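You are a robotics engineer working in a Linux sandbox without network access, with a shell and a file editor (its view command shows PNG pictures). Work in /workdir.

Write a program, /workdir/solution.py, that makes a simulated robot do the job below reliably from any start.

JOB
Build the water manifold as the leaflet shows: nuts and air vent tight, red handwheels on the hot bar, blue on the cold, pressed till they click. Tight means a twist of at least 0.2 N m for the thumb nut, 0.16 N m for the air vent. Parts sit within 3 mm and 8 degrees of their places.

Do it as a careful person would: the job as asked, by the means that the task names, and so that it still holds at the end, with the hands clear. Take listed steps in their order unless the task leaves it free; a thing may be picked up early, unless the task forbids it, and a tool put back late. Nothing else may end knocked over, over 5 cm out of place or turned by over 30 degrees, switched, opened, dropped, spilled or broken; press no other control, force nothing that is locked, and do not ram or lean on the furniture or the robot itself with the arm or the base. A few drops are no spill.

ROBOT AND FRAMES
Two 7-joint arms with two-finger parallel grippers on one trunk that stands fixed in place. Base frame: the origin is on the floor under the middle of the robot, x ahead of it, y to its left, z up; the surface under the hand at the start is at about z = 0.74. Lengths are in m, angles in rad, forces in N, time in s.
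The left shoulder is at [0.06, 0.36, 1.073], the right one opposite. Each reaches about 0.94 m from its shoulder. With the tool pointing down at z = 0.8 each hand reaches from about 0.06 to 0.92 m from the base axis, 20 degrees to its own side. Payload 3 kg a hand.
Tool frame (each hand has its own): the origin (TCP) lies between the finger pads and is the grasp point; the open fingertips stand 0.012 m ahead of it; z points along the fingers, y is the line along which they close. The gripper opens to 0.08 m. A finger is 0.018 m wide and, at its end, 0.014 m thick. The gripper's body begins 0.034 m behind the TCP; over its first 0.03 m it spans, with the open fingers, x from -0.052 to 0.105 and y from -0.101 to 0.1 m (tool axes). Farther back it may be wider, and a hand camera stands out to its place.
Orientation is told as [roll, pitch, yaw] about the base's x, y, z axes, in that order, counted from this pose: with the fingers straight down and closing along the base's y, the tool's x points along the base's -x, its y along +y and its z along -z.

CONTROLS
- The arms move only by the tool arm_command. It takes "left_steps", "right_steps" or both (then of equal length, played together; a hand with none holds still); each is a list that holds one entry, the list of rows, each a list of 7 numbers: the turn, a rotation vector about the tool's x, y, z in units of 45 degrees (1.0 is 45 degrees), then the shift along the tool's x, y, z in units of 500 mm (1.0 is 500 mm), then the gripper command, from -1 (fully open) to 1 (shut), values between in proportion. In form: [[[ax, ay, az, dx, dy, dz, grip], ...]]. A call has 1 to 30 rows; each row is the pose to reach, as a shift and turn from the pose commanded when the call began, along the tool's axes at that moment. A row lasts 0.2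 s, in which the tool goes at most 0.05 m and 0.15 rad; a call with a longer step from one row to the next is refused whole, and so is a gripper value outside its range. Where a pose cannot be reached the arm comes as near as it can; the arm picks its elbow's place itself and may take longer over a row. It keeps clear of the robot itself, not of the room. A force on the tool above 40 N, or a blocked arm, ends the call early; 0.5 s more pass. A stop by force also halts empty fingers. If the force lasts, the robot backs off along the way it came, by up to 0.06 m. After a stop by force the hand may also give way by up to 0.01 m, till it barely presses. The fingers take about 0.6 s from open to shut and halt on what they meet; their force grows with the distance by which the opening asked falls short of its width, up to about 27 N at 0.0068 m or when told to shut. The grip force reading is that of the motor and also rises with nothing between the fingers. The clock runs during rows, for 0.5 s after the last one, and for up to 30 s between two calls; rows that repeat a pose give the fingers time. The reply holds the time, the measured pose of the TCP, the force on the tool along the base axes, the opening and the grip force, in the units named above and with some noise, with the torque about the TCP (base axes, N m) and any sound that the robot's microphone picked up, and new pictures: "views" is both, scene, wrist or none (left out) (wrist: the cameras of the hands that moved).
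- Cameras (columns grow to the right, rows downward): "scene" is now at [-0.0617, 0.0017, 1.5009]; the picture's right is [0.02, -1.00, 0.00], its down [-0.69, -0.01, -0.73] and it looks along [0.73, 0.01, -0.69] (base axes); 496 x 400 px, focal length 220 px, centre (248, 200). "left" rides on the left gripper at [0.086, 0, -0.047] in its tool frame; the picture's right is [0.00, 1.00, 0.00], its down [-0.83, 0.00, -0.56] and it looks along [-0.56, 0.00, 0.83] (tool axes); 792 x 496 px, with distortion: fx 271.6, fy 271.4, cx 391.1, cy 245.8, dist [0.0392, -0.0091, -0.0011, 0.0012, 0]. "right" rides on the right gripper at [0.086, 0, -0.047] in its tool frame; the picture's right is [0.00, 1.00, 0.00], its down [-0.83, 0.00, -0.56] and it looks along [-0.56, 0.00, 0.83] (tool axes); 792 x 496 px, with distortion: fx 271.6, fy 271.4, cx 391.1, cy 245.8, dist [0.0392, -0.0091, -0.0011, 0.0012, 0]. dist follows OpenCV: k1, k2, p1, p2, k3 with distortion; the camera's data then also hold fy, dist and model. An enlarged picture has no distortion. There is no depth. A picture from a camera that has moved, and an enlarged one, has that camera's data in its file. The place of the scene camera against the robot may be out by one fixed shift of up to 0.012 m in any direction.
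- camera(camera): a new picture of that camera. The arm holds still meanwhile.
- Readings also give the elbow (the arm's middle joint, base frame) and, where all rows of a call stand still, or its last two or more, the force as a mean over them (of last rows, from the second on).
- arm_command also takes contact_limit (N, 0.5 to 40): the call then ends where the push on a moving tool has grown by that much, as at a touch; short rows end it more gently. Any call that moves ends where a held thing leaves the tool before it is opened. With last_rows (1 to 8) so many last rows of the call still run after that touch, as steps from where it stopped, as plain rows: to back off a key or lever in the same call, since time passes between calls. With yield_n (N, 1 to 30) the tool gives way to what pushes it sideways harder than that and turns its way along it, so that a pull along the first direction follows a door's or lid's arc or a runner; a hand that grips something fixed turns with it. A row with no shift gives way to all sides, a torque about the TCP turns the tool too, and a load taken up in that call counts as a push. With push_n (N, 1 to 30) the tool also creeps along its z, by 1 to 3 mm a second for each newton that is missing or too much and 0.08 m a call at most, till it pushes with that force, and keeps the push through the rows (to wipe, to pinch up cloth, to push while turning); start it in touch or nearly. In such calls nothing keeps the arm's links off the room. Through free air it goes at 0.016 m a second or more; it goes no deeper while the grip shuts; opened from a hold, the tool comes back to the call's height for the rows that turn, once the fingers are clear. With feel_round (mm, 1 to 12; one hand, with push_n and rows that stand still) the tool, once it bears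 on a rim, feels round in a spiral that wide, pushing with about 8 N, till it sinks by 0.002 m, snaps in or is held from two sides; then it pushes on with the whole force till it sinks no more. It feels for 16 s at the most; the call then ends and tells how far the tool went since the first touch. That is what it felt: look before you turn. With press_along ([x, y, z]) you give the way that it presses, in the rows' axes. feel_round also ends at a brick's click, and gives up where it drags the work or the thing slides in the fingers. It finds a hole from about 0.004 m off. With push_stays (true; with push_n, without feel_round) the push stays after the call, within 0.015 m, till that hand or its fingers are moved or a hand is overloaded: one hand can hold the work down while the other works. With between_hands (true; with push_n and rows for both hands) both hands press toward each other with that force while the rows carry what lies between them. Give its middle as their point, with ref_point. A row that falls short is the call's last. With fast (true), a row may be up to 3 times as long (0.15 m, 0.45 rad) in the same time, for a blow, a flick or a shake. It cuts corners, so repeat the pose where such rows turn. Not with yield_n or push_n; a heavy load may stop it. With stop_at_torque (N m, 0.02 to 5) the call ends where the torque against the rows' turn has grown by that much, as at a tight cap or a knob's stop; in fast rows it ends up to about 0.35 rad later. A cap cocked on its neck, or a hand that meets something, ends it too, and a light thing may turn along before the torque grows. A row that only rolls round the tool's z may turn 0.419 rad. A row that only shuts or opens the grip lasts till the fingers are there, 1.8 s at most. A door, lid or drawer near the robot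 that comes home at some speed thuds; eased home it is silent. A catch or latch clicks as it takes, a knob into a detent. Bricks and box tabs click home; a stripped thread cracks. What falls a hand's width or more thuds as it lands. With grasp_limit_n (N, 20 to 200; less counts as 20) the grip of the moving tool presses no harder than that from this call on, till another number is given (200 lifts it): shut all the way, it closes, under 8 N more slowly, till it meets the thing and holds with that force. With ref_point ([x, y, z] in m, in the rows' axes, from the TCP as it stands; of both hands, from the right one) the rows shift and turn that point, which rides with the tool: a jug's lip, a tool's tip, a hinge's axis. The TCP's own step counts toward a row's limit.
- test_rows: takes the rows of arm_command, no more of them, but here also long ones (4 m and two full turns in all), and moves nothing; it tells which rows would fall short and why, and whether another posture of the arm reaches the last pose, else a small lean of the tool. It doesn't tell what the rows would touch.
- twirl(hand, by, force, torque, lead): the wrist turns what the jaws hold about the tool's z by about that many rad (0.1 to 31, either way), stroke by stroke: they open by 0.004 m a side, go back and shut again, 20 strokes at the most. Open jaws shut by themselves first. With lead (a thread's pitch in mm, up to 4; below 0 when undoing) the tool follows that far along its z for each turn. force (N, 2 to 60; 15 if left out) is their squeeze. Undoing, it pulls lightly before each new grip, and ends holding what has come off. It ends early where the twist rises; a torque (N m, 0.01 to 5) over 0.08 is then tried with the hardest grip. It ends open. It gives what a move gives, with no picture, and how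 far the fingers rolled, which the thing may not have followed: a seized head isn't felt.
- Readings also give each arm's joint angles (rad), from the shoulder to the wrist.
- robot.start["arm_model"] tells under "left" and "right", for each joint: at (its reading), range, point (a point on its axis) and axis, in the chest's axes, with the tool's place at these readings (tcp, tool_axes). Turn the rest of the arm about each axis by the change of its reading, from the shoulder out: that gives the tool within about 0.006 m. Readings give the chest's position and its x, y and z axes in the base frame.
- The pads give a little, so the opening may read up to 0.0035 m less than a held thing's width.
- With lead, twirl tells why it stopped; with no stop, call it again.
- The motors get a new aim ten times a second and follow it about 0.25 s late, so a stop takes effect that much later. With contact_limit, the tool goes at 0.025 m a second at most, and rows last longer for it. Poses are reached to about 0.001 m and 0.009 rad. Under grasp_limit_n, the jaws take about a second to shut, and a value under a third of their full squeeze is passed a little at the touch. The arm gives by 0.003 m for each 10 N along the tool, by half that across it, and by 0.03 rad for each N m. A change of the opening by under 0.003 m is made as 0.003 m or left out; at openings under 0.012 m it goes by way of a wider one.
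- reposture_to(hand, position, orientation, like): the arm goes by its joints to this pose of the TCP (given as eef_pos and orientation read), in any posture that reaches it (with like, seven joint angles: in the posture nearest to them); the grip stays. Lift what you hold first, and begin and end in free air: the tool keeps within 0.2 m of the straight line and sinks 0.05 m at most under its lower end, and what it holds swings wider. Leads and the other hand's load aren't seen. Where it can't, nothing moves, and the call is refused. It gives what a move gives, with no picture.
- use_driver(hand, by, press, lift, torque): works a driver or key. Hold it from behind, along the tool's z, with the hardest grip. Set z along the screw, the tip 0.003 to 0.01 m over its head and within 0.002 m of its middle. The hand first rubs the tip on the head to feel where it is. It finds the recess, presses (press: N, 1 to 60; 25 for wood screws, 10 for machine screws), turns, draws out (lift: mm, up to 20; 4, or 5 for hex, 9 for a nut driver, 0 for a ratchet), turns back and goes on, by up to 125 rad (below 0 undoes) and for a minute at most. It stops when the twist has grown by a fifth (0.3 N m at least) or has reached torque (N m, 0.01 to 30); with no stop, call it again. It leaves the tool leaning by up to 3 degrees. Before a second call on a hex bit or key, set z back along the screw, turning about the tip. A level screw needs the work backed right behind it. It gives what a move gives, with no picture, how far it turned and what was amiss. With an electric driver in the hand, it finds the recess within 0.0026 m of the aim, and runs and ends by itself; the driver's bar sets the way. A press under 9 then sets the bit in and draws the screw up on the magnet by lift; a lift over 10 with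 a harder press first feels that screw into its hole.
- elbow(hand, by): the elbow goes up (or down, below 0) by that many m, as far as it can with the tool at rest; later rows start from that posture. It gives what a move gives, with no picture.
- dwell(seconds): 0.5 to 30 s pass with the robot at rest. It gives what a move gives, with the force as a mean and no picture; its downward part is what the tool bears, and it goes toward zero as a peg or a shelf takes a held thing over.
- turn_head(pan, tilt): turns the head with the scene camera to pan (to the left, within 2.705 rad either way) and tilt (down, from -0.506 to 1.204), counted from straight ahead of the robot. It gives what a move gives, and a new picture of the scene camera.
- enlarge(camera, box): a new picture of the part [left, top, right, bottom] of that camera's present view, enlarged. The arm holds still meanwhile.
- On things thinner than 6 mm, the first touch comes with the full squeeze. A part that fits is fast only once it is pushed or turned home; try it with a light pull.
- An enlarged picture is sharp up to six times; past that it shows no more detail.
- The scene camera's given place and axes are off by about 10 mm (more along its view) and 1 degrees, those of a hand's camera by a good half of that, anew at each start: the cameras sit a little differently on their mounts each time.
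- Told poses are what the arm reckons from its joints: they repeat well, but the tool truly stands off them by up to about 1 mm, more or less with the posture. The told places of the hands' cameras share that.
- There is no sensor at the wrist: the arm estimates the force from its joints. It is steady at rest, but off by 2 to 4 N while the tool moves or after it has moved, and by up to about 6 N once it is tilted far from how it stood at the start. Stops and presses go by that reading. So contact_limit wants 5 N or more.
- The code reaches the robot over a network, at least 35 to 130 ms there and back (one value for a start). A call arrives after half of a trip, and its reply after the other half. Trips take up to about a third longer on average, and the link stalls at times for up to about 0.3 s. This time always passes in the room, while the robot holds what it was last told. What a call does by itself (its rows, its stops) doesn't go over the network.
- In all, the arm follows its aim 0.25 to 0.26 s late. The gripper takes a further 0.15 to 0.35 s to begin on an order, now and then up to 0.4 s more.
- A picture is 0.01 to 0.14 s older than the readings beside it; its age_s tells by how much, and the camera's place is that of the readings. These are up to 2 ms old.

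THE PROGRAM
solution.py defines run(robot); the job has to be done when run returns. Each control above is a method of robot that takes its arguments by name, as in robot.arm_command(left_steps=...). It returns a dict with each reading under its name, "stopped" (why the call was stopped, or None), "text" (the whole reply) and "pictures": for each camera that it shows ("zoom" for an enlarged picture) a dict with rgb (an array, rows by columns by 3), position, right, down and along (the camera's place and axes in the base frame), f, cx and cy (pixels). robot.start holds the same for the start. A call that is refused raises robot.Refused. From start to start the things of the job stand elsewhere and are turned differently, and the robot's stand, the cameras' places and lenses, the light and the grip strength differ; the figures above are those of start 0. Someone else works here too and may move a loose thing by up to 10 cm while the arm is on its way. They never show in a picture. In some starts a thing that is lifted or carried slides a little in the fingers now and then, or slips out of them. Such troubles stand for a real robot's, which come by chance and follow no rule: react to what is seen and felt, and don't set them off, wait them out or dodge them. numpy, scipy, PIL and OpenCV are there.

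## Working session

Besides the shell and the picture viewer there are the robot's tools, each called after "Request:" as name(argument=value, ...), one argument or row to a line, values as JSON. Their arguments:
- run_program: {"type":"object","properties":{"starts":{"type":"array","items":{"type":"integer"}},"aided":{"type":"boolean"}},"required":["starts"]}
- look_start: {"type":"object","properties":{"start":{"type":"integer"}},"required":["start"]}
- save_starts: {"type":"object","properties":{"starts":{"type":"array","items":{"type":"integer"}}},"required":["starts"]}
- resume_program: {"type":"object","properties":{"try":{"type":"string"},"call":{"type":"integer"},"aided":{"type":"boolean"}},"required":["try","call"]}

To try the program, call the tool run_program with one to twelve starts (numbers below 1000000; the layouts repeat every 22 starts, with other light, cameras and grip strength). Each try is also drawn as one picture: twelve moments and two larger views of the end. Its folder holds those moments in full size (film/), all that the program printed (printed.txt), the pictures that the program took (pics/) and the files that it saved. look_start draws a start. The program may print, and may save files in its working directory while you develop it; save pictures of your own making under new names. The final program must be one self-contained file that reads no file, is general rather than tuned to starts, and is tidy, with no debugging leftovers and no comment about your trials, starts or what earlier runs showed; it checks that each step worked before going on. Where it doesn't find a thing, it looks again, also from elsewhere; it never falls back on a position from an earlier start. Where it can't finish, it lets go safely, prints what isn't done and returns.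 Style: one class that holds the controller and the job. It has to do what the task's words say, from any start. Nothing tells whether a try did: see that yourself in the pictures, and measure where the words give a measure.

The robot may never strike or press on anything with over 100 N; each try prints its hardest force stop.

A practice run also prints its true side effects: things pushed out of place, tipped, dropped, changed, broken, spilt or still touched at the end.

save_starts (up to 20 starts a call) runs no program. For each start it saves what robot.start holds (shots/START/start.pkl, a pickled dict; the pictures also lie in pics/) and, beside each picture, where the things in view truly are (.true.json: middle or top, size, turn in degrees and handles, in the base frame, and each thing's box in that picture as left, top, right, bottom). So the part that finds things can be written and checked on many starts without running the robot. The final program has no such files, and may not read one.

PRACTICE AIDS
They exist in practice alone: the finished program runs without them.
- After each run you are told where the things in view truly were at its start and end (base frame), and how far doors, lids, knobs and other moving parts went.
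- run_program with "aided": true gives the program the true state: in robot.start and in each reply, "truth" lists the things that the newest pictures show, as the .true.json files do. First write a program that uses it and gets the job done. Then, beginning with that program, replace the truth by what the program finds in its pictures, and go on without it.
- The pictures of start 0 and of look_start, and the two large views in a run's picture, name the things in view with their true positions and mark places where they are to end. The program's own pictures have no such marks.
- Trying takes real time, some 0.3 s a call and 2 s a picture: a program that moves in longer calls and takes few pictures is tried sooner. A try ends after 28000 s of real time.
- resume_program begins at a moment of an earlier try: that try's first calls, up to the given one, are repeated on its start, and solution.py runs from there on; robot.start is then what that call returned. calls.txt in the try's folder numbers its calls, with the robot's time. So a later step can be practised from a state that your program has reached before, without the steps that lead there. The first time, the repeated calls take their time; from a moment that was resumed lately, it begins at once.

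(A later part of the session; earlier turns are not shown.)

View /workdir/runs/020_start18/film.png

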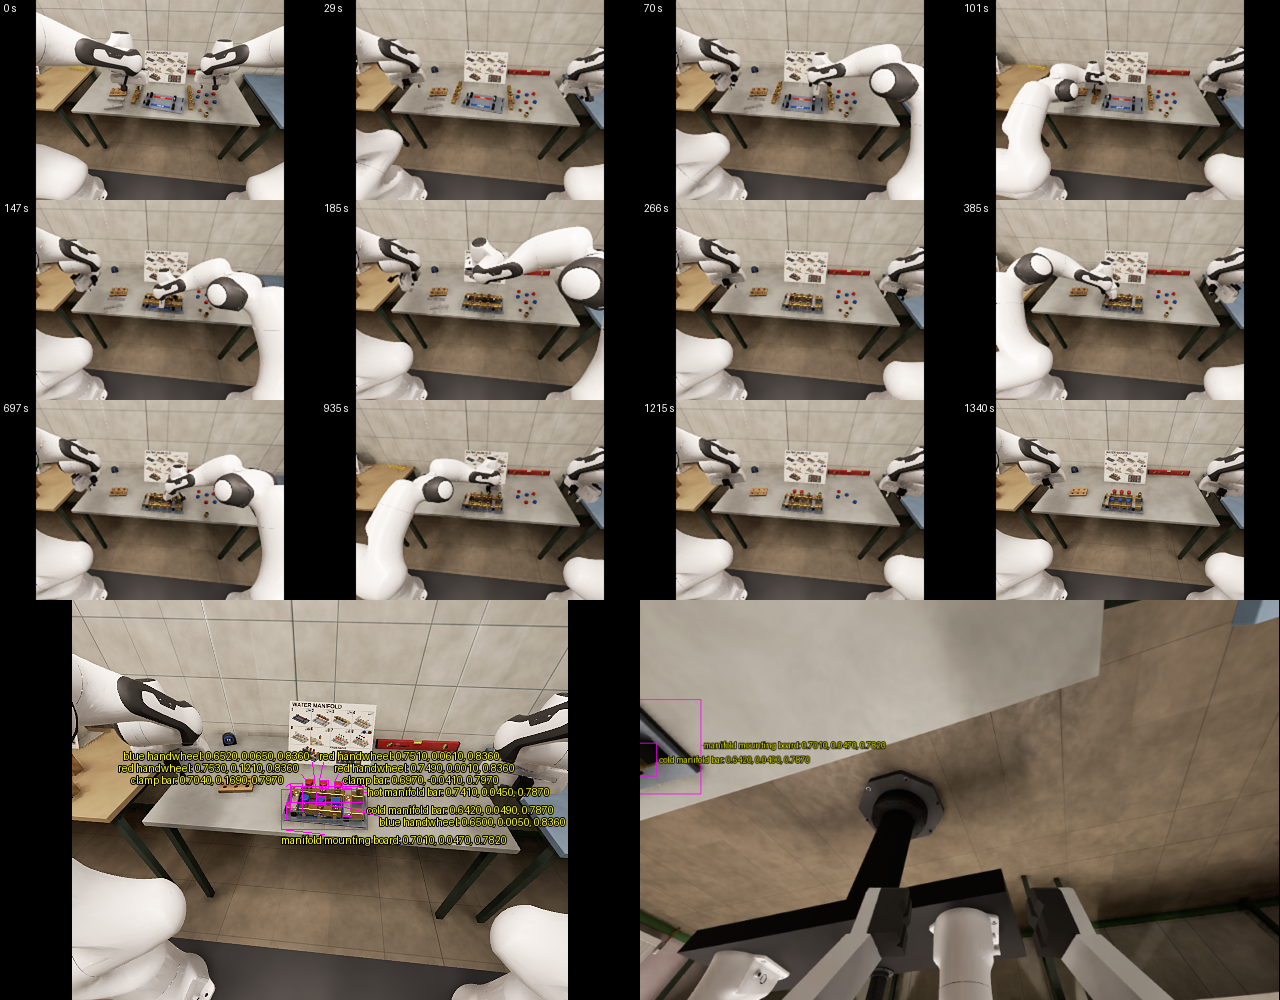

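```bash
cd /workdir; wc -l src/*.py; cat mk.py; cat src/core.py
```

```text
  103 src/arm.py
  289 src/core.py
   48 src/debug.py
  234 src/find.py
  178 src/m1.py
  106 src/m2.py
  130 src/m3.py
  127 src/m4.py
 1215 total
"""python3 mk.py final | python3 mk.py dev DRIVER.py [STATE.pkl]"""
import sys, glob, base64
text = ''.join(open(f).read() for f in ['src/core.py', 'src/arm.py', 'src/find.py', *sorted(glob.glob('src/m[0-9].py'))])
if sys.argv[1] != 'final':
    state = base64.b64encode(open(sys.argv[3], 'rb').read()) if len(sys.argv) > 3 else None
    text += f'\nSTATE = {state!r}\n' + open('src/debug.py').read() + open(sys.argv[2]).read()
compile(text, 'solution.py', 'exec')
open('solution.py', 'w').write(text)
import functools
import itertools
from types import SimpleNamespace

import cv2
import numpy as np
from scipy.optimize import least_squares
from scipy.spatial import ConvexHull
from scipy.spatial.transform import Rotation

MM = 0.001
X, Y, Z = np.eye(3)


# ---------------------------------------------------------------- frames

def turn(vector):
    return Rotation.from_rotvec(vector).as_matrix()


def frame(position=(0, 0, 0), axes=np.eye(3)):
    result = np.eye(4)
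    result[:3, :3], result[:3, 3] = axes, position
    return result


def carry(pose, points):
    """Points of a frame, told in the frame in which its pose is given."""
    return np.asarray(points, float) @ pose[:3, :3].T + pose[:3, 3]


def inverse(pose):
    return frame(-pose[:3, :3].T @ pose[:3, 3], pose[:3, :3].T)


def unit(vector):
    return vector / (np.linalg.norm(vector, axis=-1, keepdims=True) + 1e-12)


# ---------------------------------------------------------------- shapes

def ring(radius, z, x=0.0, y=0.0):
    angles = np.linspace(0, 2 * np.pi, 40, endpoint=False)
    return np.c_[x + radius * np.cos(angles), y + radius * np.sin(angles), np.full(40, z)]


def lathe(profile, x=0.0, y=0.0):
    return np.vstack([ring(radius, z, x, y) for radius, z in profile])


def block(xs, ys, zs, bevel=0.0):
    corners = np.array(list(itertools.product(xs, ys, zs)), float)
    if not bevel:
        return corners
    inward = np.sign(corners.mean(0) - corners) * bevel
    return np.vstack([corners + inward * (1 - axis) for axis in np.eye(3)])


def oblong(xs, ys, z):
    return np.array([[xs[i], ys[j], z] for i, j in ((0, 0), (1, 0), (1, 1), (0, 1))], float)


def shape(solids, marks=()):
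    """Convex solids and closed lines on them (holes, labels), all given in mm."""
    solids = [solid * MM for solid in solids]
    faces = [np.unique(ConvexHull(solid).equations.round(7), axis=0) for solid in solids]
    return SimpleNamespace(solids=solids, faces=faces, marks=[mark * MM for mark in marks],
                           corners=np.vstack(solids))


def board_shape():
    solids = [block((-153.5, 186.5), (-92, 92), (3, 12), 1)]
    for y in (-50, 50):
        for x in (-105, 105):
            xs = (x - 10.9, x + 10.9)
            solids.append(block(xs, (y - 22.4, y + 22.4), (12, 22)))
            solids += [np.vstack([block(xs, (y + way * 16.4, y + way * 22.4), (22, 37)),
                                  oblong(xs, (y + way * 19.4, y + way * 22.4), 41.8)]) for way in (-1, 1)]
        for x, way in ((-136.1, -1), (169.1, 1)):
            ys = (y - 11.8, y + 11.8)
            solids.append(np.vstack([block((x, x + way * 6.1), ys, (12, 34)),
                                     oblong((x + way * 3, x + way * 6.1), ys, 37.8)]))
    solids += [lathe([(3.9, 12), (3.9, 83), (3, 84)], x) for x in (-105, 105)]
    return shape(solids, [oblong((-80, 80), (38 * way, 62 * way), 12.05) for way in (1, -1)])


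def bar_shape(nipple):
    solids = [block((-134.9, 167.9), (-15.9, 15.9), (0, 31.8), 1.2)]
    marks = [oblong((x - 2.7, x + 2.7), (-15, 15), 31.9) for x in (-86, 86)]
    for x in (-60, 0, 60):
        solids.append(lathe([(13.3, 31.8), (13.3, 45.4), (12.8, 45.9)], x))
        solids.append(lathe([(7, -34.9), (7, -15.9)], x, 16)[:, [0, 2, 1]])
        marks.append(ring(9.6, 45.9, x))
    if nipple:
        solids.append(lathe([(5.8, 31.8), (5.8, 43), (4.8, 44)], 150))
    return shape(solids, marks)


def fingers_shape(opening):
    solids = []
    for way in (-1, 1):
        pad, shank, root = (way * (opening / MM / 2 + np.array(span)) for span in ((0, 14), (6, 14), (10, 34)))
        solids.append(np.vstack([block((-9, 9), pad, (-6, 9)), oblong((-6.5, 6.5), pad, 11.5)]))
        solids.append(np.vstack([oblong((-9, 9), shank, -6), oblong((-11, 11), root, -34)]))
    return shape(solids)


# The gripper's body, cable box and camera, in the tool frame.
PALM = shape([np.vstack([oblong((-22, 22), (-101, 101), -34), block((-32, 32), (-101, 101), (-100, -64))]),
              block((-52, -30), (-22, 22), (-78, -34)), block((66, 105), (-22, 22), (-72, -34))])
WHEEL = shape([lathe([(16, 0), (16.45, 0.5), (16.45, 14.8), (14, 17)])])
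SHAPES = {
    "board": board_shape(),
    "hot bar": bar_shape(True),
    "cold bar": bar_shape(False),
    "clamp": shape([block((-72.4, 72.4), (-12, 12), (8, 18))]
                   + [block((66.6 * way, 73.1 * way), (-12, 12), (0, 8)) for way in (-1, 1)], [ring(4.7, 18)]),
    "nut": shape([lathe([(12.9, 3.6), (13.5, 4.2), (13.5, 13.3), (12.9, 13.9)]), lathe([(8.5, 0), (8.5, 3.6)])],
                 [ring(4.4, 13.9)]),
    "vent": shape([lathe([(13.45, 0), (13.95, 0.5), (13.95, 36.9), (10.9, 40)]),
                   lathe([(4.9, 40), (4.9, 47), (3.9, 48)])]),
    "insert": shape([lathe([(10.8, 13), (11.3, 13.5), (11.3, 25.3), (10.6, 26)]),
                     lathe([(4, 26), (4, 40.8), (3, 41.8)]), lathe([(6.8, 0), (7.8, 1), (7.8, 13)])]),
    "holder": shape([block((-75, 75), (-50, 50), (0, 15))]),
    "stud": shape([lathe([(3.9, 66), (3.9, 83), (3, 84)])]),
    "port": shape([lathe([(13.3, 56), (13.3, 69.5), (12.8, 70)])], [ring(9.6, 70)]),
    "nipple": shape([lathe([(5.8, 56), (5.8, 67), (4.8, 68)])]),
    "red wheel": WHEEL,
    "blue wheel": WHEEL,
}


# ---------------------------------------------------------------- pictures

def make_view(picture, camera):
    """A picture without distortion, with the pose of its camera."""
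    rgb = picture["rgb"]
    lens = np.array([[picture["f"], 0, picture["cx"] - 0.5],
                     [0, picture.get("fy", picture["f"]), picture["cy"] - 0.5], [0, 0, 1]])
    if picture.get("dist") is not None:
        rgb = cv2.undistort(rgb, lens, np.asarray(picture["dist"], float))
    red, green, blue = np.log(rgb.astype(np.float32) + 14).transpose(2, 0, 1)
    tint = np.dstack([(red + green + blue) / 3, red - green, green - blue])
    return SimpleNamespace(rgb=rgb, tint=tint, lens=lens, camera=camera, eye=camera[:3, 3],
                           blockers=[])


def project(view, points):
    seen = carry(inverse(view.camera), points) @ view.lens.T
    return seen[..., :2] / np.maximum(seen[..., 2:], 0.005)


def sight(view, pixels, height):
    """Where the rays through these pixels pass the given height."""
    pixels = np.asarray(pixels, float)
    rays = np.concatenate([pixels, np.ones_like(pixels[..., :1])], -1)
    rays = rays @ np.linalg.inv(view.lens).T @ view.camera[:3, :3].T
    return view.eye + rays * (height - view.eye[2]) / rays[..., 2:]


def in_picture(view, pixels, margin=2):
    rows, columns = view.rgb.shape[:2]
    return np.all((pixels > margin) & (pixels < [columns - margin, rows - margin]), axis=-1)


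def sample(image, pixels):
    return cv2.remap(image, pixels.astype(np.float32), None, cv2.INTER_LINEAR,
                     borderMode=cv2.BORDER_REPLICATE)


def hidden(eye, points, body, pose, slack):
    """Which points the body, shrunk by slack, hides from the eye."""
    eye, points = carry(inverse(pose), eye), carry(inverse(pose), points)
    result = np.zeros(len(points), bool)
    for faces in body.faces:
        start = faces[:, :3] @ eye + faces[:, 3] + slack
        change = (points - eye) @ faces[:, :3].T
        cross = -start / np.where(np.abs(change) < 1e-12, 1e-12, change)
        enter = np.where(change < 0, cross, 0).max(1)
        leave = np.where(change >= 0, cross, 1).min(1)
        result |= np.maximum(enter, 0) < np.minimum(leave, 1)
    return result


def outline(view, body, pose, blockers=()):
    """Points on those edges of a body that the view shows, and the edges' directions."""
    loops = [carry(pose, mark) for mark in body.marks]
    for solid in body.solids:
        corners = carry(pose, solid)
        rim = cv2.convexHull(project(view, corners).astype(np.float32), returnPoints=False)
        loops.append(corners[rim[:, 0]])
    starts = np.vstack(loops)
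    sides = np.vstack([np.roll(loop, -1, 0) - loop for loop in loops])
    lengths = np.linalg.norm(sides, axis=1) + 1e-12
    ends = np.cumsum(lengths)
    count = int(np.clip(ends[-1] / (0.7 * MM), 200, 3000))
    along = (np.arange(count) + 0.5) * ends[-1] / count
    which = np.searchsorted(ends, along)
    points = starts[which] + sides[which] * (1 - (ends[which] - along) / lengths[which])[:, None]
    shown = np.flatnonzero(in_picture(view, project(view, points), 4))
    shown = shown[::len(shown) // 1200 + 1]
    for other, place, margin in [(body, pose, -0.12 * MM), *view.blockers, *blockers]:
        shown = shown[~hidden(view.eye, points[shown], other, place, -margin)]
    return points[shown], unit(sides[which[shown]])


def edge_profiles(view, points, directions, span):
    """Edge strength across each model edge, out to span (m) on either side."""
    pixels = project(view, points)
    along = unit(project(view, points + 0.1 * MM * directions) - pixels)
    across = along[:, ::-1] * [1, -1]
    scale = view.lens[0, 0] / np.median(carry(inverse(view.camera), points)[:, 2])
    step = max(0.6, span * scale / 16)
    reach = max(8, int(np.ceil(span * scale / step))) + 2
    smooth = cv2.GaussianBlur(view.tint, (0, 0), max(0.9, 0.8 * step))
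    line = pixels[:, None] + np.arange(-reach, reach + 1)[:, None] * step * across[:, None]
    stride = max(1.2, 0.25 * MM * scale)
    profile = np.mean([sample(smooth, line + k * stride * along[:, None]) for k in range(-2, 3)], 0)
    strength = np.linalg.norm(profile[:, 2:] - profile[:, :-2], axis=2) / min(step, 1.2)
    return SimpleNamespace(pixels=pixels, across=across, strength=strength, step=step,
                           middle=reach - 1, scale=scale)


def edge_offsets(edges, span):
    """Offset (px) and weight of the clearest edge near each model point."""
    strength, rows = edges.strength, np.arange(len(edges.strength))
    offsets = (np.arange(strength.shape[1]) - edges.middle) * edges.step
    width = 0.6 * max(span * edges.scale, 2.5)
    crest = (strength[:, 1:-1] >= strength[:, :-2]) & (strength[:, 1:-1] > strength[:, 2:])
    merit = crest * strength[:, 1:-1] * np.exp(-0.5 * (offsets[1:-1] / width) ** 2)
    best = merit.argmax(1) + 1
    before, peak, after = (strength[rows, best + k] for k in (-1, 0, 1))
    between = np.clip(0.5 * (after - before) / np.maximum(2 * peak - before - after, 1e-6), -1, 1)
    contrast = (peak - np.quantile(strength, 0.25, axis=1)) * (merit.max(1) > 0)
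    return offsets[best] + between * edges.step, np.clip((contrast - 0.012) / 0.04, 0, 1)


def fit(views, body, pose, slack, blockers=(), pivot=None):
    """Lays a body's edges onto the pictures' edges.

    slack tells how far the pose may be off, as shifts along and turns about the pivot's axes.
    Gives the pose and the least share of its edges that a picture bears out."""
    pivot = frame(pose[:3, 3]) if pivot is None else pivot
    slack, held = np.array(slack, float), inverse(pivot) @ pose

    def posed(amounts):
        return pivot @ frame(amounts[:3] * slack[:3], turn(amounts[3:] * slack[3:])) @ held

    def measure(amounts, span=None):
        found, place = [], posed(amounts)
        nudged = [posed(amounts + 0.01 * way) @ inverse(place) for way in np.eye(6)]
        for view in views:
            points, directions = outline(view, body, place, blockers)
            if len(points) < 25:
                continue
            edges = edge_profiles(view, points, directions, span or MM)
            moved = np.array([project(view, carry(nudge, points)) for nudge in nudged]) - edges.pixels
            edges.slopes = 100 * (moved * edges.across).sum(2).T
            found.append(edges)
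        return found

    amounts = np.zeros(6)
    first = measure(amounts)
    if not first:
        return pose, 0.0
    doubt = max(np.sqrt((edges.slopes ** 2).sum(1).mean()) / edges.scale for edges in first)
    trials = np.random.default_rng(0).uniform(-2, 2, (2500, 6))
    spread = 1.0
    while doubt * spread > 0.5 * MM:
        merit = -0.004 * ((amounts + spread * trials) ** 2).sum(1)
        for edges in measure(amounts, 2.5 * doubt * spread):
            few = np.arange(0, len(edges.pixels), len(edges.pixels) // 250 + 1)
            places = np.rint(spread * trials @ edges.slopes[few].T / edges.step).astype(int) + edges.middle
            clear = np.pad(edges.strength[few], ((0, 0), (1, 1)))
            clear = clear / (clear + 0.1)
            merit += clear[np.arange(len(few)), np.clip(places + 1, 0, clear.shape[1] - 1)].mean(1)
        amounts = amounts + spread * trials[merit.argmax()]
        spread /= 3
    for span in (1.0 * MM, 0.7 * MM, 0.5 * MM, 0.4 * MM):
        matrix, vector, shares = np.eye(6), -amounts, []
        for edges in measure(amounts, span):
            offsets, weights = edge_offsets(edges, span)
            near = max(0.3 * MM * edges.scale, 1.2)
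            shares.append(np.mean(weights * (np.abs(offsets) < near)))
            weights = weights / (1 + (offsets / near) ** 2) ** 2 * 40 / len(offsets) / (0.4 * near) ** 2
            matrix = matrix + edges.slopes.T * weights @ edges.slopes
            vector = vector + edges.slopes.T @ (weights * offsets)
        amounts = amounts + np.linalg.solve(matrix, vector)
    return posed(amounts), min(shares, default=0.0)
```

```bash
cd /workdir; cat src/arm.py src/find.py
```

```text
# ---------------------------------------------------------------- hands

SIDE = {"left": 1, "right": -1}
MOUNT = frame((0.086, 0, -0.047), turn(-0.5973 * Y) @ turn(np.pi / 2 * Z))
DOWNWARD = np.diag([1.0, -1.0, -1.0])
LOOK_DOWN = 0.5973
FULL_OPENING = 0.08


def wrap(angle):
    return (angle + np.pi) % (2 * np.pi) - np.pi


def heading(vector):
    return np.arctan2(vector[1], vector[0])


def shoulder(hand):
    return np.array([0.06, 0.36 * SIDE[hand], 1.073])


def bearing(hand, point):
    return heading(point - shoulder(hand))


def tool_axes(facing, tilt=0.0):
    """Fingers down with the camera toward facing; a tilt swings the fingertips that way too."""
    return turn(facing * Z) @ turn(-tilt * Y) @ DOWNWARD


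def raised(pose, height):
    return frame(pose[:3, 3] + height * Z, pose[:3, :3])


def at_height(pose, height):
    return raised(pose, height - pose[2, 3])


def attitude(hand, pose):
    """A tool's lean (a level rotation vector) and its facing, unwrapped within the wrist's range."""
    axis = np.cross(-Z, pose[:3, 2])
    lean = unit(axis) * np.arctan2(np.linalg.norm(axis), -pose[2, 2])
    middle = bearing(hand, pose[:3, 3]) + 2.35 * SIDE[hand]
    return lean, middle + wrap(heading(turn(-lean) @ pose[:3, 0]) - middle)


def spare_reach(hand, pose):
    """How much farther the wrist could go; below zero where the pose is out of reach."""
    offset = pose[:3, 3] - 0.207 * pose[:3, 2] - shoulder(hand)
    along = offset @ pose[:3, 2]
    spare = 0.712 - np.hypot(np.linalg.norm(offset - along * pose[:3, 2]) - 0.088, along)
    roll = SIDE[hand] * (attitude(hand, pose)[1] - bearing(hand, pose[:3, 3]))
    return spare if -0.4 < roll < 5.1 else -1.0


def path(hand, start, end, count):
    """Poses from start to end that roll the wrist the way round that it can go."""
    (lean, facing), (end_lean, end_facing) = attitude(hand, start), attitude(hand, end)
    return [frame(start[:3, 3] + share * (end[:3, 3] - start[:3, 3]),
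                  turn(lean + share * (end_lean - lean)) @ tool_axes(facing + share * (end_facing - facing)))
            for share in np.arange(1, count + 1) / count]


def row_count(hand, start, end, step):
    (lean, facing), (end_lean, end_facing) = attitude(hand, start), attitude(hand, end)
    swing = np.hypot(np.linalg.norm(end_lean - lean), end_facing - facing)
    return int(np.ceil(max(np.linalg.norm(end[:3, 3] - start[:3, 3]) / step, swing / 0.12, 1)))


def row(start, pose, opening):
    step = inverse(start) @ pose
    spin = Rotation.from_matrix(step[:3, :3]).as_rotvec()
    return [float(value) for value in (*spin / (np.pi / 4), *step[:3, 3] / 0.5, 1 - 2 * opening / FULL_OPENING)]


@functools.lru_cache
def hand_points(opening):
    """Points all over the underside of a hand, in the tool frame."""
    points = []
    for solid in PALM.solids + fingers_shape(opening).solids:
        for corners in solid[ConvexHull(solid).simplices]:
            count = int(np.ptp(corners, axis=0).max() / (6 * MM)) + 1
            shares = [(i, j, count - i - j) for i in range(count + 1) for j in range(count + 1 - i)]
            points.append(np.array(shares) @ corners / count)
    return np.unique((np.vstack(points) / MM).round(), axis=0) * MM


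def viewpoint(point, distance, facing, tilt, slant=0.0):
    """The tool's pose from which its camera sees the point, slant off the vertical toward facing."""
    axes = tool_axes(facing, tilt)
    return frame(point + distance * turn(facing * Z) @ turn(slant * Y) @ Z - axes @ MOUNT[:3, 3], axes)


def within_reach(hand, pose):
    """The pose, drawn toward the shoulder if it lies too far out."""
    inward = unit((shoulder(hand) - pose[:3, 3]) * [1, 1, 0])
    for _ in range(40):
        if not -1 < spare_reach(hand, pose) < 0:
            break
        pose = frame(0.005 * inward) @ pose
    return pose


# ---------------------------------------------------------------- finding things

TABLE = 0.74
CELL = 2 * MM
FLOOR_PLAN = np.stack(np.meshgrid(np.arange(0.5, 1.0, CELL), np.arange(-0.7, 0.76, CELL), [0.0],
                                  indexing="ij"), -1)[:, :, 0]
LABELS = {"red": oblong((-80, 80), (38, 62), 12) * MM, "blue": oblong((-80, 80), (-62, -38), 12) * MM}
BAR_TOP = [oblong((-89, 89), (-15.5, 15.5), 31.8)]
BANDS = np.array([(x, y, 31.9) for x in (-86, 86) for y in (-12, -6, 0, 6, 12)])

# What a thing shows from above: its edges, its colour and spots that have it, the turns to try.
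TOPS = {
    "board": ([oblong((-153, 186), (-91.5, 91.5), 12)], None, None, np.arange(-2.3, -0.8, 0.02)),
    "hot bar": (BAR_TOP, "reddish", BANDS, np.arange(0, 3.14, 0.025)),
    "cold bar": (BAR_TOP, "bluish", BANDS, np.arange(0, 3.14, 0.025)),
    "clamp": ([oblong((-72.4, 72.4), (-12, 12), 18), ring(4.7, 18)[::3]], "steel",
              np.outer([-60, -40, -20, 20, 40, 60], X), np.arange(0, 3.14, 0.04)),
    "holder": ([oblong((-75, 75), (-50, 50), 15)], "brass", ring(35, 0)[::4], np.arange(0, 3.14, 0.04)),
    "nut": ([ring(13.3, 13.6), ring(4.4, 13.6)], "brass", ring(9, 0)[::4], [0]),
    "vent": ([ring(13.5, 40), ring(5.5, 40)[::2]], "dark", ring(1.5, 0)[::10], [0]),
    "insert": ([ring(11.2, 27.5)], "brass", ring(8.5, 0)[::4], [0]),
    "red wheel": ([ring(16, 15.5)], "red", ring(11, 0)[::4], [0]),
    "blue wheel": ([ring(16, 15.5)], "blue", ring(11, 0)[::4], [0]),
}
ROUND = ("nut", "vent", "insert", "red wheel", "blue wheel", "stud", "port", "nipple")
PAINT = {"hot bar": ("reddish", BANDS), "cold bar": ("bluish", BANDS),
         "red wheel": ("red", ring(9, 17)), "blue wheel": ("blue", ring(9, 17))}
SLOTS = np.array([(x, y, 2.3) for x in (-50, 0, 50) for y in (-25, 25)]) * MM
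STOCK = {"hot bar": 1, "cold bar": 1, "holder": 1, "clamp": 2, "red wheel": 3, "blue wheel": 3,
         "vent": 1, "nut": 2, "insert": 6}


def table_tint(view):
    pixels = project(view, FLOOR_PLAN[40:230:5, 100:650:5] + TABLE * Z)
    return np.median(sample(view.tint, pixels)[in_picture(view, pixels)], axis=0)


def has_colour(tint, colour):
    """Where a tint, counted from that of the table, is of this colour."""
    light, redder, yellower = np.moveaxis(tint, -1, 0)
    return {"red": (redder > 0.6) & (yellower < 0.3), "blue": redder + yellower < -0.6,
            "reddish": redder - yellower > 0.25, "bluish": redder + yellower < -0.25,
            "brass": (redder + yellower > 0.42) & (yellower > 0.18) | (light > 0.15) & (yellower > 0.04),
            "steel": (np.abs(redder + yellower) < 0.2) & (light > -0.7), "dark": light < -0.7}[colour]


def has_paint(view, kind, pose):
    """Whether a thing shows the colour that tells it from its like."""
    if kind not in PAINT:
        return True
    colour, spots = PAINT[kind]
    tint = sample(view.tint, project(view, carry(pose, spots * MM))[None]) - view.white
    return has_colour(tint, colour).mean() > 0.6


def covered(view, things):
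    """The pixels that these things take up."""
    mask = np.zeros(view.rgb.shape[:2], np.uint8)
    for thing in things:
        for solid in SHAPES[thing.kind].solids:
            pixels = project(view, carry(thing.pose, solid)).clip(-9000, 9000)
            cv2.fillConvexPoly(mask, cv2.convexHull(np.rint(pixels).astype(np.int32)), 1)
    return mask


def candidates(view, kind, known, count=3):
    """Rough poses on the table, away from known things, that look most like the top of such a thing."""
    loops, colour, spots, turns = TOPS[kind]
    pixels = project(view, FLOOR_PLAN + (TABLE + loops[0][0, 2] * MM) * Z)
    blur = 0.3 * np.linalg.norm(pixels[120, 350] - pixels[120, 351]).clip(2, 8)
    tint = sample(cv2.GaussianBlur(view.tint, (0, 0), blur), pixels) - view.white
    shown = in_picture(view, pixels) & (sample(covered(view, known), pixels) == 0)
    shown = cv2.erode(shown.astype(np.uint8), np.ones((3, 3))).astype(np.float32)
    slopes = np.gradient(tint, axis=(0, 1))
    strengths = [np.linalg.norm(np.cos(way) * slopes[1] - np.sin(way) * slopes[0], axis=2)
                 for way in np.arange(8) * np.pi / 8]
    layers = [np.maximum(strengths[k] - strengths[k - 4], 0) for k in range(8)]
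    layers = [layer / (layer + 0.04) for layer in layers] + [has_colour(tint, colour or "dark")]
    layers = [np.pad(layer * shown, 110).astype(np.float32) for layer in layers]
    points, ways = [], []
    for loop in loops:
        for start, end in zip(loop, np.roll(loop, -1, 0)):
            pieces = int(np.linalg.norm(end - start) / 10) + 1
            points += [start + (end - start) * (k + 0.5) / pieces for k in range(pieces)]
            ways += [heading(end - start)] * pieces
    rows, columns = shown.shape

    def mean(places, which):
        total = np.zeros(shown.shape, np.float32)
        for (i, j, _), k in zip(np.rint(places * MM / CELL).astype(int) + 110, which):
            total += layers[k][i:i + rows, j:j + columns]
        return total / len(places)

    best, best_turn = np.zeros(shown.shape), np.zeros(shown.shape)
    for angle in turns:
        axes = turn(angle * Z)
        merit = mean(np.array(points) @ axes.T, np.rint((np.array(ways) + angle) * 8 / np.pi).astype(int) % 8)
        if colour:
            merit *= 0.3 + 0.7 * mean(spots @ axes.T, [8] * len(spots))
        best_turn[merit > best] = angle
        best = np.maximum(best, merit)
    found = []
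    while len(found) < count and best.max() > 0.2:
        i, j = np.unravel_index(best.argmax(), best.shape)
        found.append(frame(FLOOR_PLAN[i, j] + TABLE * Z, turn(best_turn[i, j] * Z)))
        best[max(i - 7, 0):i + 8, max(j - 7, 0):j + 8] = 0
    if kind.endswith("bar"):
        found += [pose @ frame(axes=turn(np.pi * Z)) for pose in found]
    return found


def settle(view, kind, pose, doubt=2 * MM, blockers=()):
    """The pose of an upright thing that stands about here, and how well the view bears it out."""
    length = np.ptp(SHAPES[kind].corners[:, 0])
    slack = [doubt, doubt, 0.3 * MM, 0, 0, 2 * doubt / length * (kind not in ROUND)]
    return fit([view], SHAPES[kind], pose, slack, blockers)


def spot_things(view, wanted, known):
    """Finds up to the wanted number of each kind of thing, the large ones first."""
    found = []
    for kind, count in wanted.items():
        holders = [thing for thing in found + known if thing.kind == "holder"]
        slots = [holder.pose @ frame(slot) for holder in holders if kind == "insert" for slot in SLOTS]
        for pose, support in (settle(view, kind, slot) for slot in slots):
            if support > 0.6 and count > 0:
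                found.append(SimpleNamespace(kind=kind, pose=pose))
                count -= 1
        for _ in range(count):
            trials = [settle(view, kind, pose) for pose in candidates(view, kind, known + found)]
            trials = [trial for trial in trials if has_paint(view, kind, trial[0])]
            pose, support = max(trials, key=lambda trial: trial[1], default=(None, 0))
            if support < 0.6:
                break
            found.append(SimpleNamespace(kind=kind, pose=pose))
    return found


def label_corners(view, colour):
    """Pixels of the corners of the board's label of this colour, or None if it isn't seen whole."""
    mask = has_colour(cv2.GaussianBlur(view.tint, (0, 0), 1) - view.white, colour)
    for patch in cv2.findContours(mask.astype(np.uint8), cv2.RETR_EXTERNAL, cv2.CHAIN_APPROX_SIMPLE)[0]:
        hull = cv2.convexHull(patch)
        place = sight(view, hull[:, 0], TABLE + 12 * MM) / MM
        width, length = sorted(cv2.minAreaRect(place[:, :2].astype(np.float32))[1])
        quads = (cv2.approxPolyDP(hull, error, True)[:, 0] for error in np.arange(1, 12, 0.5))
        quad = next((quad for quad in quads if len(quad) == 4), None)
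        if (140 < length < 182 and 18 < width < 31 and place[:, 0].max() < 960 and quad is not None
                and in_picture(view, quad, 7).all()):
            return sharp_corners(view.rgb[..., 0].astype(np.float32) - view.rgb[..., 1 + (colour == "blue")], quad)
    return None


def sharp_corners(image, quad):
    """The corners of a four-sided patch, to a fraction of a pixel."""
    lines, depths = [], np.arange(-6, 6.01, 0.25)
    for start, end in zip(quad, np.roll(quad, -1, 0)):
        across = unit(end - start)[::-1] * [1, -1]
        stations = start + np.linspace(0.12, 0.88, 40)[:, None] * (end - start)
        profiles = sample(image, stations[:, None] + depths[:, None] * across)
        first, last = profiles[:, :6].mean(1), profiles[:, -6:].mean(1)
        offsets = 0.25 * ((profiles - last[:, None]) / (first - last + 1e-3)[:, None]).sum(1) - 6.125
        edge = stations + offsets.clip(-6, 6)[:, None] * across
        dx, dy, x, y = cv2.fitLine(edge.astype(np.float32), cv2.DIST_WELSCH, 1.0, 0.001, 0.001)[:, 0].astype(float)
        lines.append([-dy, dx, dy * x - dx * y])
    corners = np.cross(np.roll(lines, 1, 0), lines)
    return corners[:, :2] / corners[:, 2:]


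def board_from_labels(view):
    corners = [label_corners(view, colour) for colour in LABELS]
    if any(quad is None for quad in corners):
        return None
    red, blue = (sight(view, quad, TABLE + 12 * MM).mean(0) for quad in corners)
    return frame((red + blue) / 2 - 12 * MM * Z, turn((heading(red - blue) - np.pi / 2) * Z))


def solve_mount(views, board):
    """Where a camera sits on its hand, from views of the labels in many attitudes.

    Gives the mount, the board's pose and the misfit in pixels."""
    sightings = []
    for index, view in enumerate(views):
        for colour, model in LABELS.items():
            corners = label_corners(view, colour)
            if corners is not None:
                expected = project(view, carry(board, model))
                gaps = (expected - expected.mean(0))[:, None] - (corners - corners.mean(0))
                sightings.append((index, model, corners[np.linalg.norm(gaps, axis=2).argmin(1)]))
    if len({index for index, _, _ in sightings}) < len(views) - 2:
        return MOUNT, board, np.inf

    def nudge(amounts):
        return frame(amounts[:3], turn(amounts[3:6]))

    def unpack(values):
        return MOUNT @ nudge(values), board @ frame(values[6:9], turn(values[9] * Z)), values[10:].reshape(-1, 6)

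    def misfits(values):
        mount, place, play = unpack(values)
        errors = [project(SimpleNamespace(camera=views[index].hand @ nudge(play[index]) @ mount,
                                          lens=views[index].lens), carry(place, model)) - corners
                  for index, model, corners in sightings]
        return np.r_[np.ravel(errors) / 0.2, np.ravel(play / np.repeat([0.4 * MM, 0.001], 3))]

    best = least_squares(misfits, np.zeros(10 + 6 * len(views)), loss="soft_l1", x_scale=1e-3, max_nfev=40)
    best = least_squares(misfits, best.x, loss="cauchy", x_scale=1e-3, max_nfev=40)
    return *unpack(best.x)[:2], 0.2 * np.median(np.abs(best.fun[:8 * len(sightings)]))


# ---------------------------------------------------------------- room to move

def cells(points):
    places = np.rint((points[:, :2] - FLOOR_PLAN[0, 0, :2]) / CELL).astype(np.int32)
    return places.clip(0, np.array(FLOOR_PLAN.shape[:2], np.int32) - 1)


def relief(things):
    """The height of the highest thing over each cell of the table."""
    heights = np.full(FLOOR_PLAN.shape[:2], TABLE, np.float32)
    solids = [carry(thing.pose, solid) for thing in things for solid in SHAPES[thing.kind].solids]
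    for solid in sorted(solids, key=lambda solid: solid[:, 2].max()):
        cv2.fillConvexPoly(heights, cv2.convexHull(cells(solid)[:, ::-1].copy()), float(solid[:, 2].max()))
    return cv2.dilate(heights, cv2.getStructuringElement(cv2.MORPH_CROSS, (3, 3)))


def headroom(heights, points):
    return np.min(points[:, 2] - heights[tuple(cells(points).T)])


def gap(thing, other):
    return np.linalg.norm((thing.pose - other.pose)[:2, 3])
```

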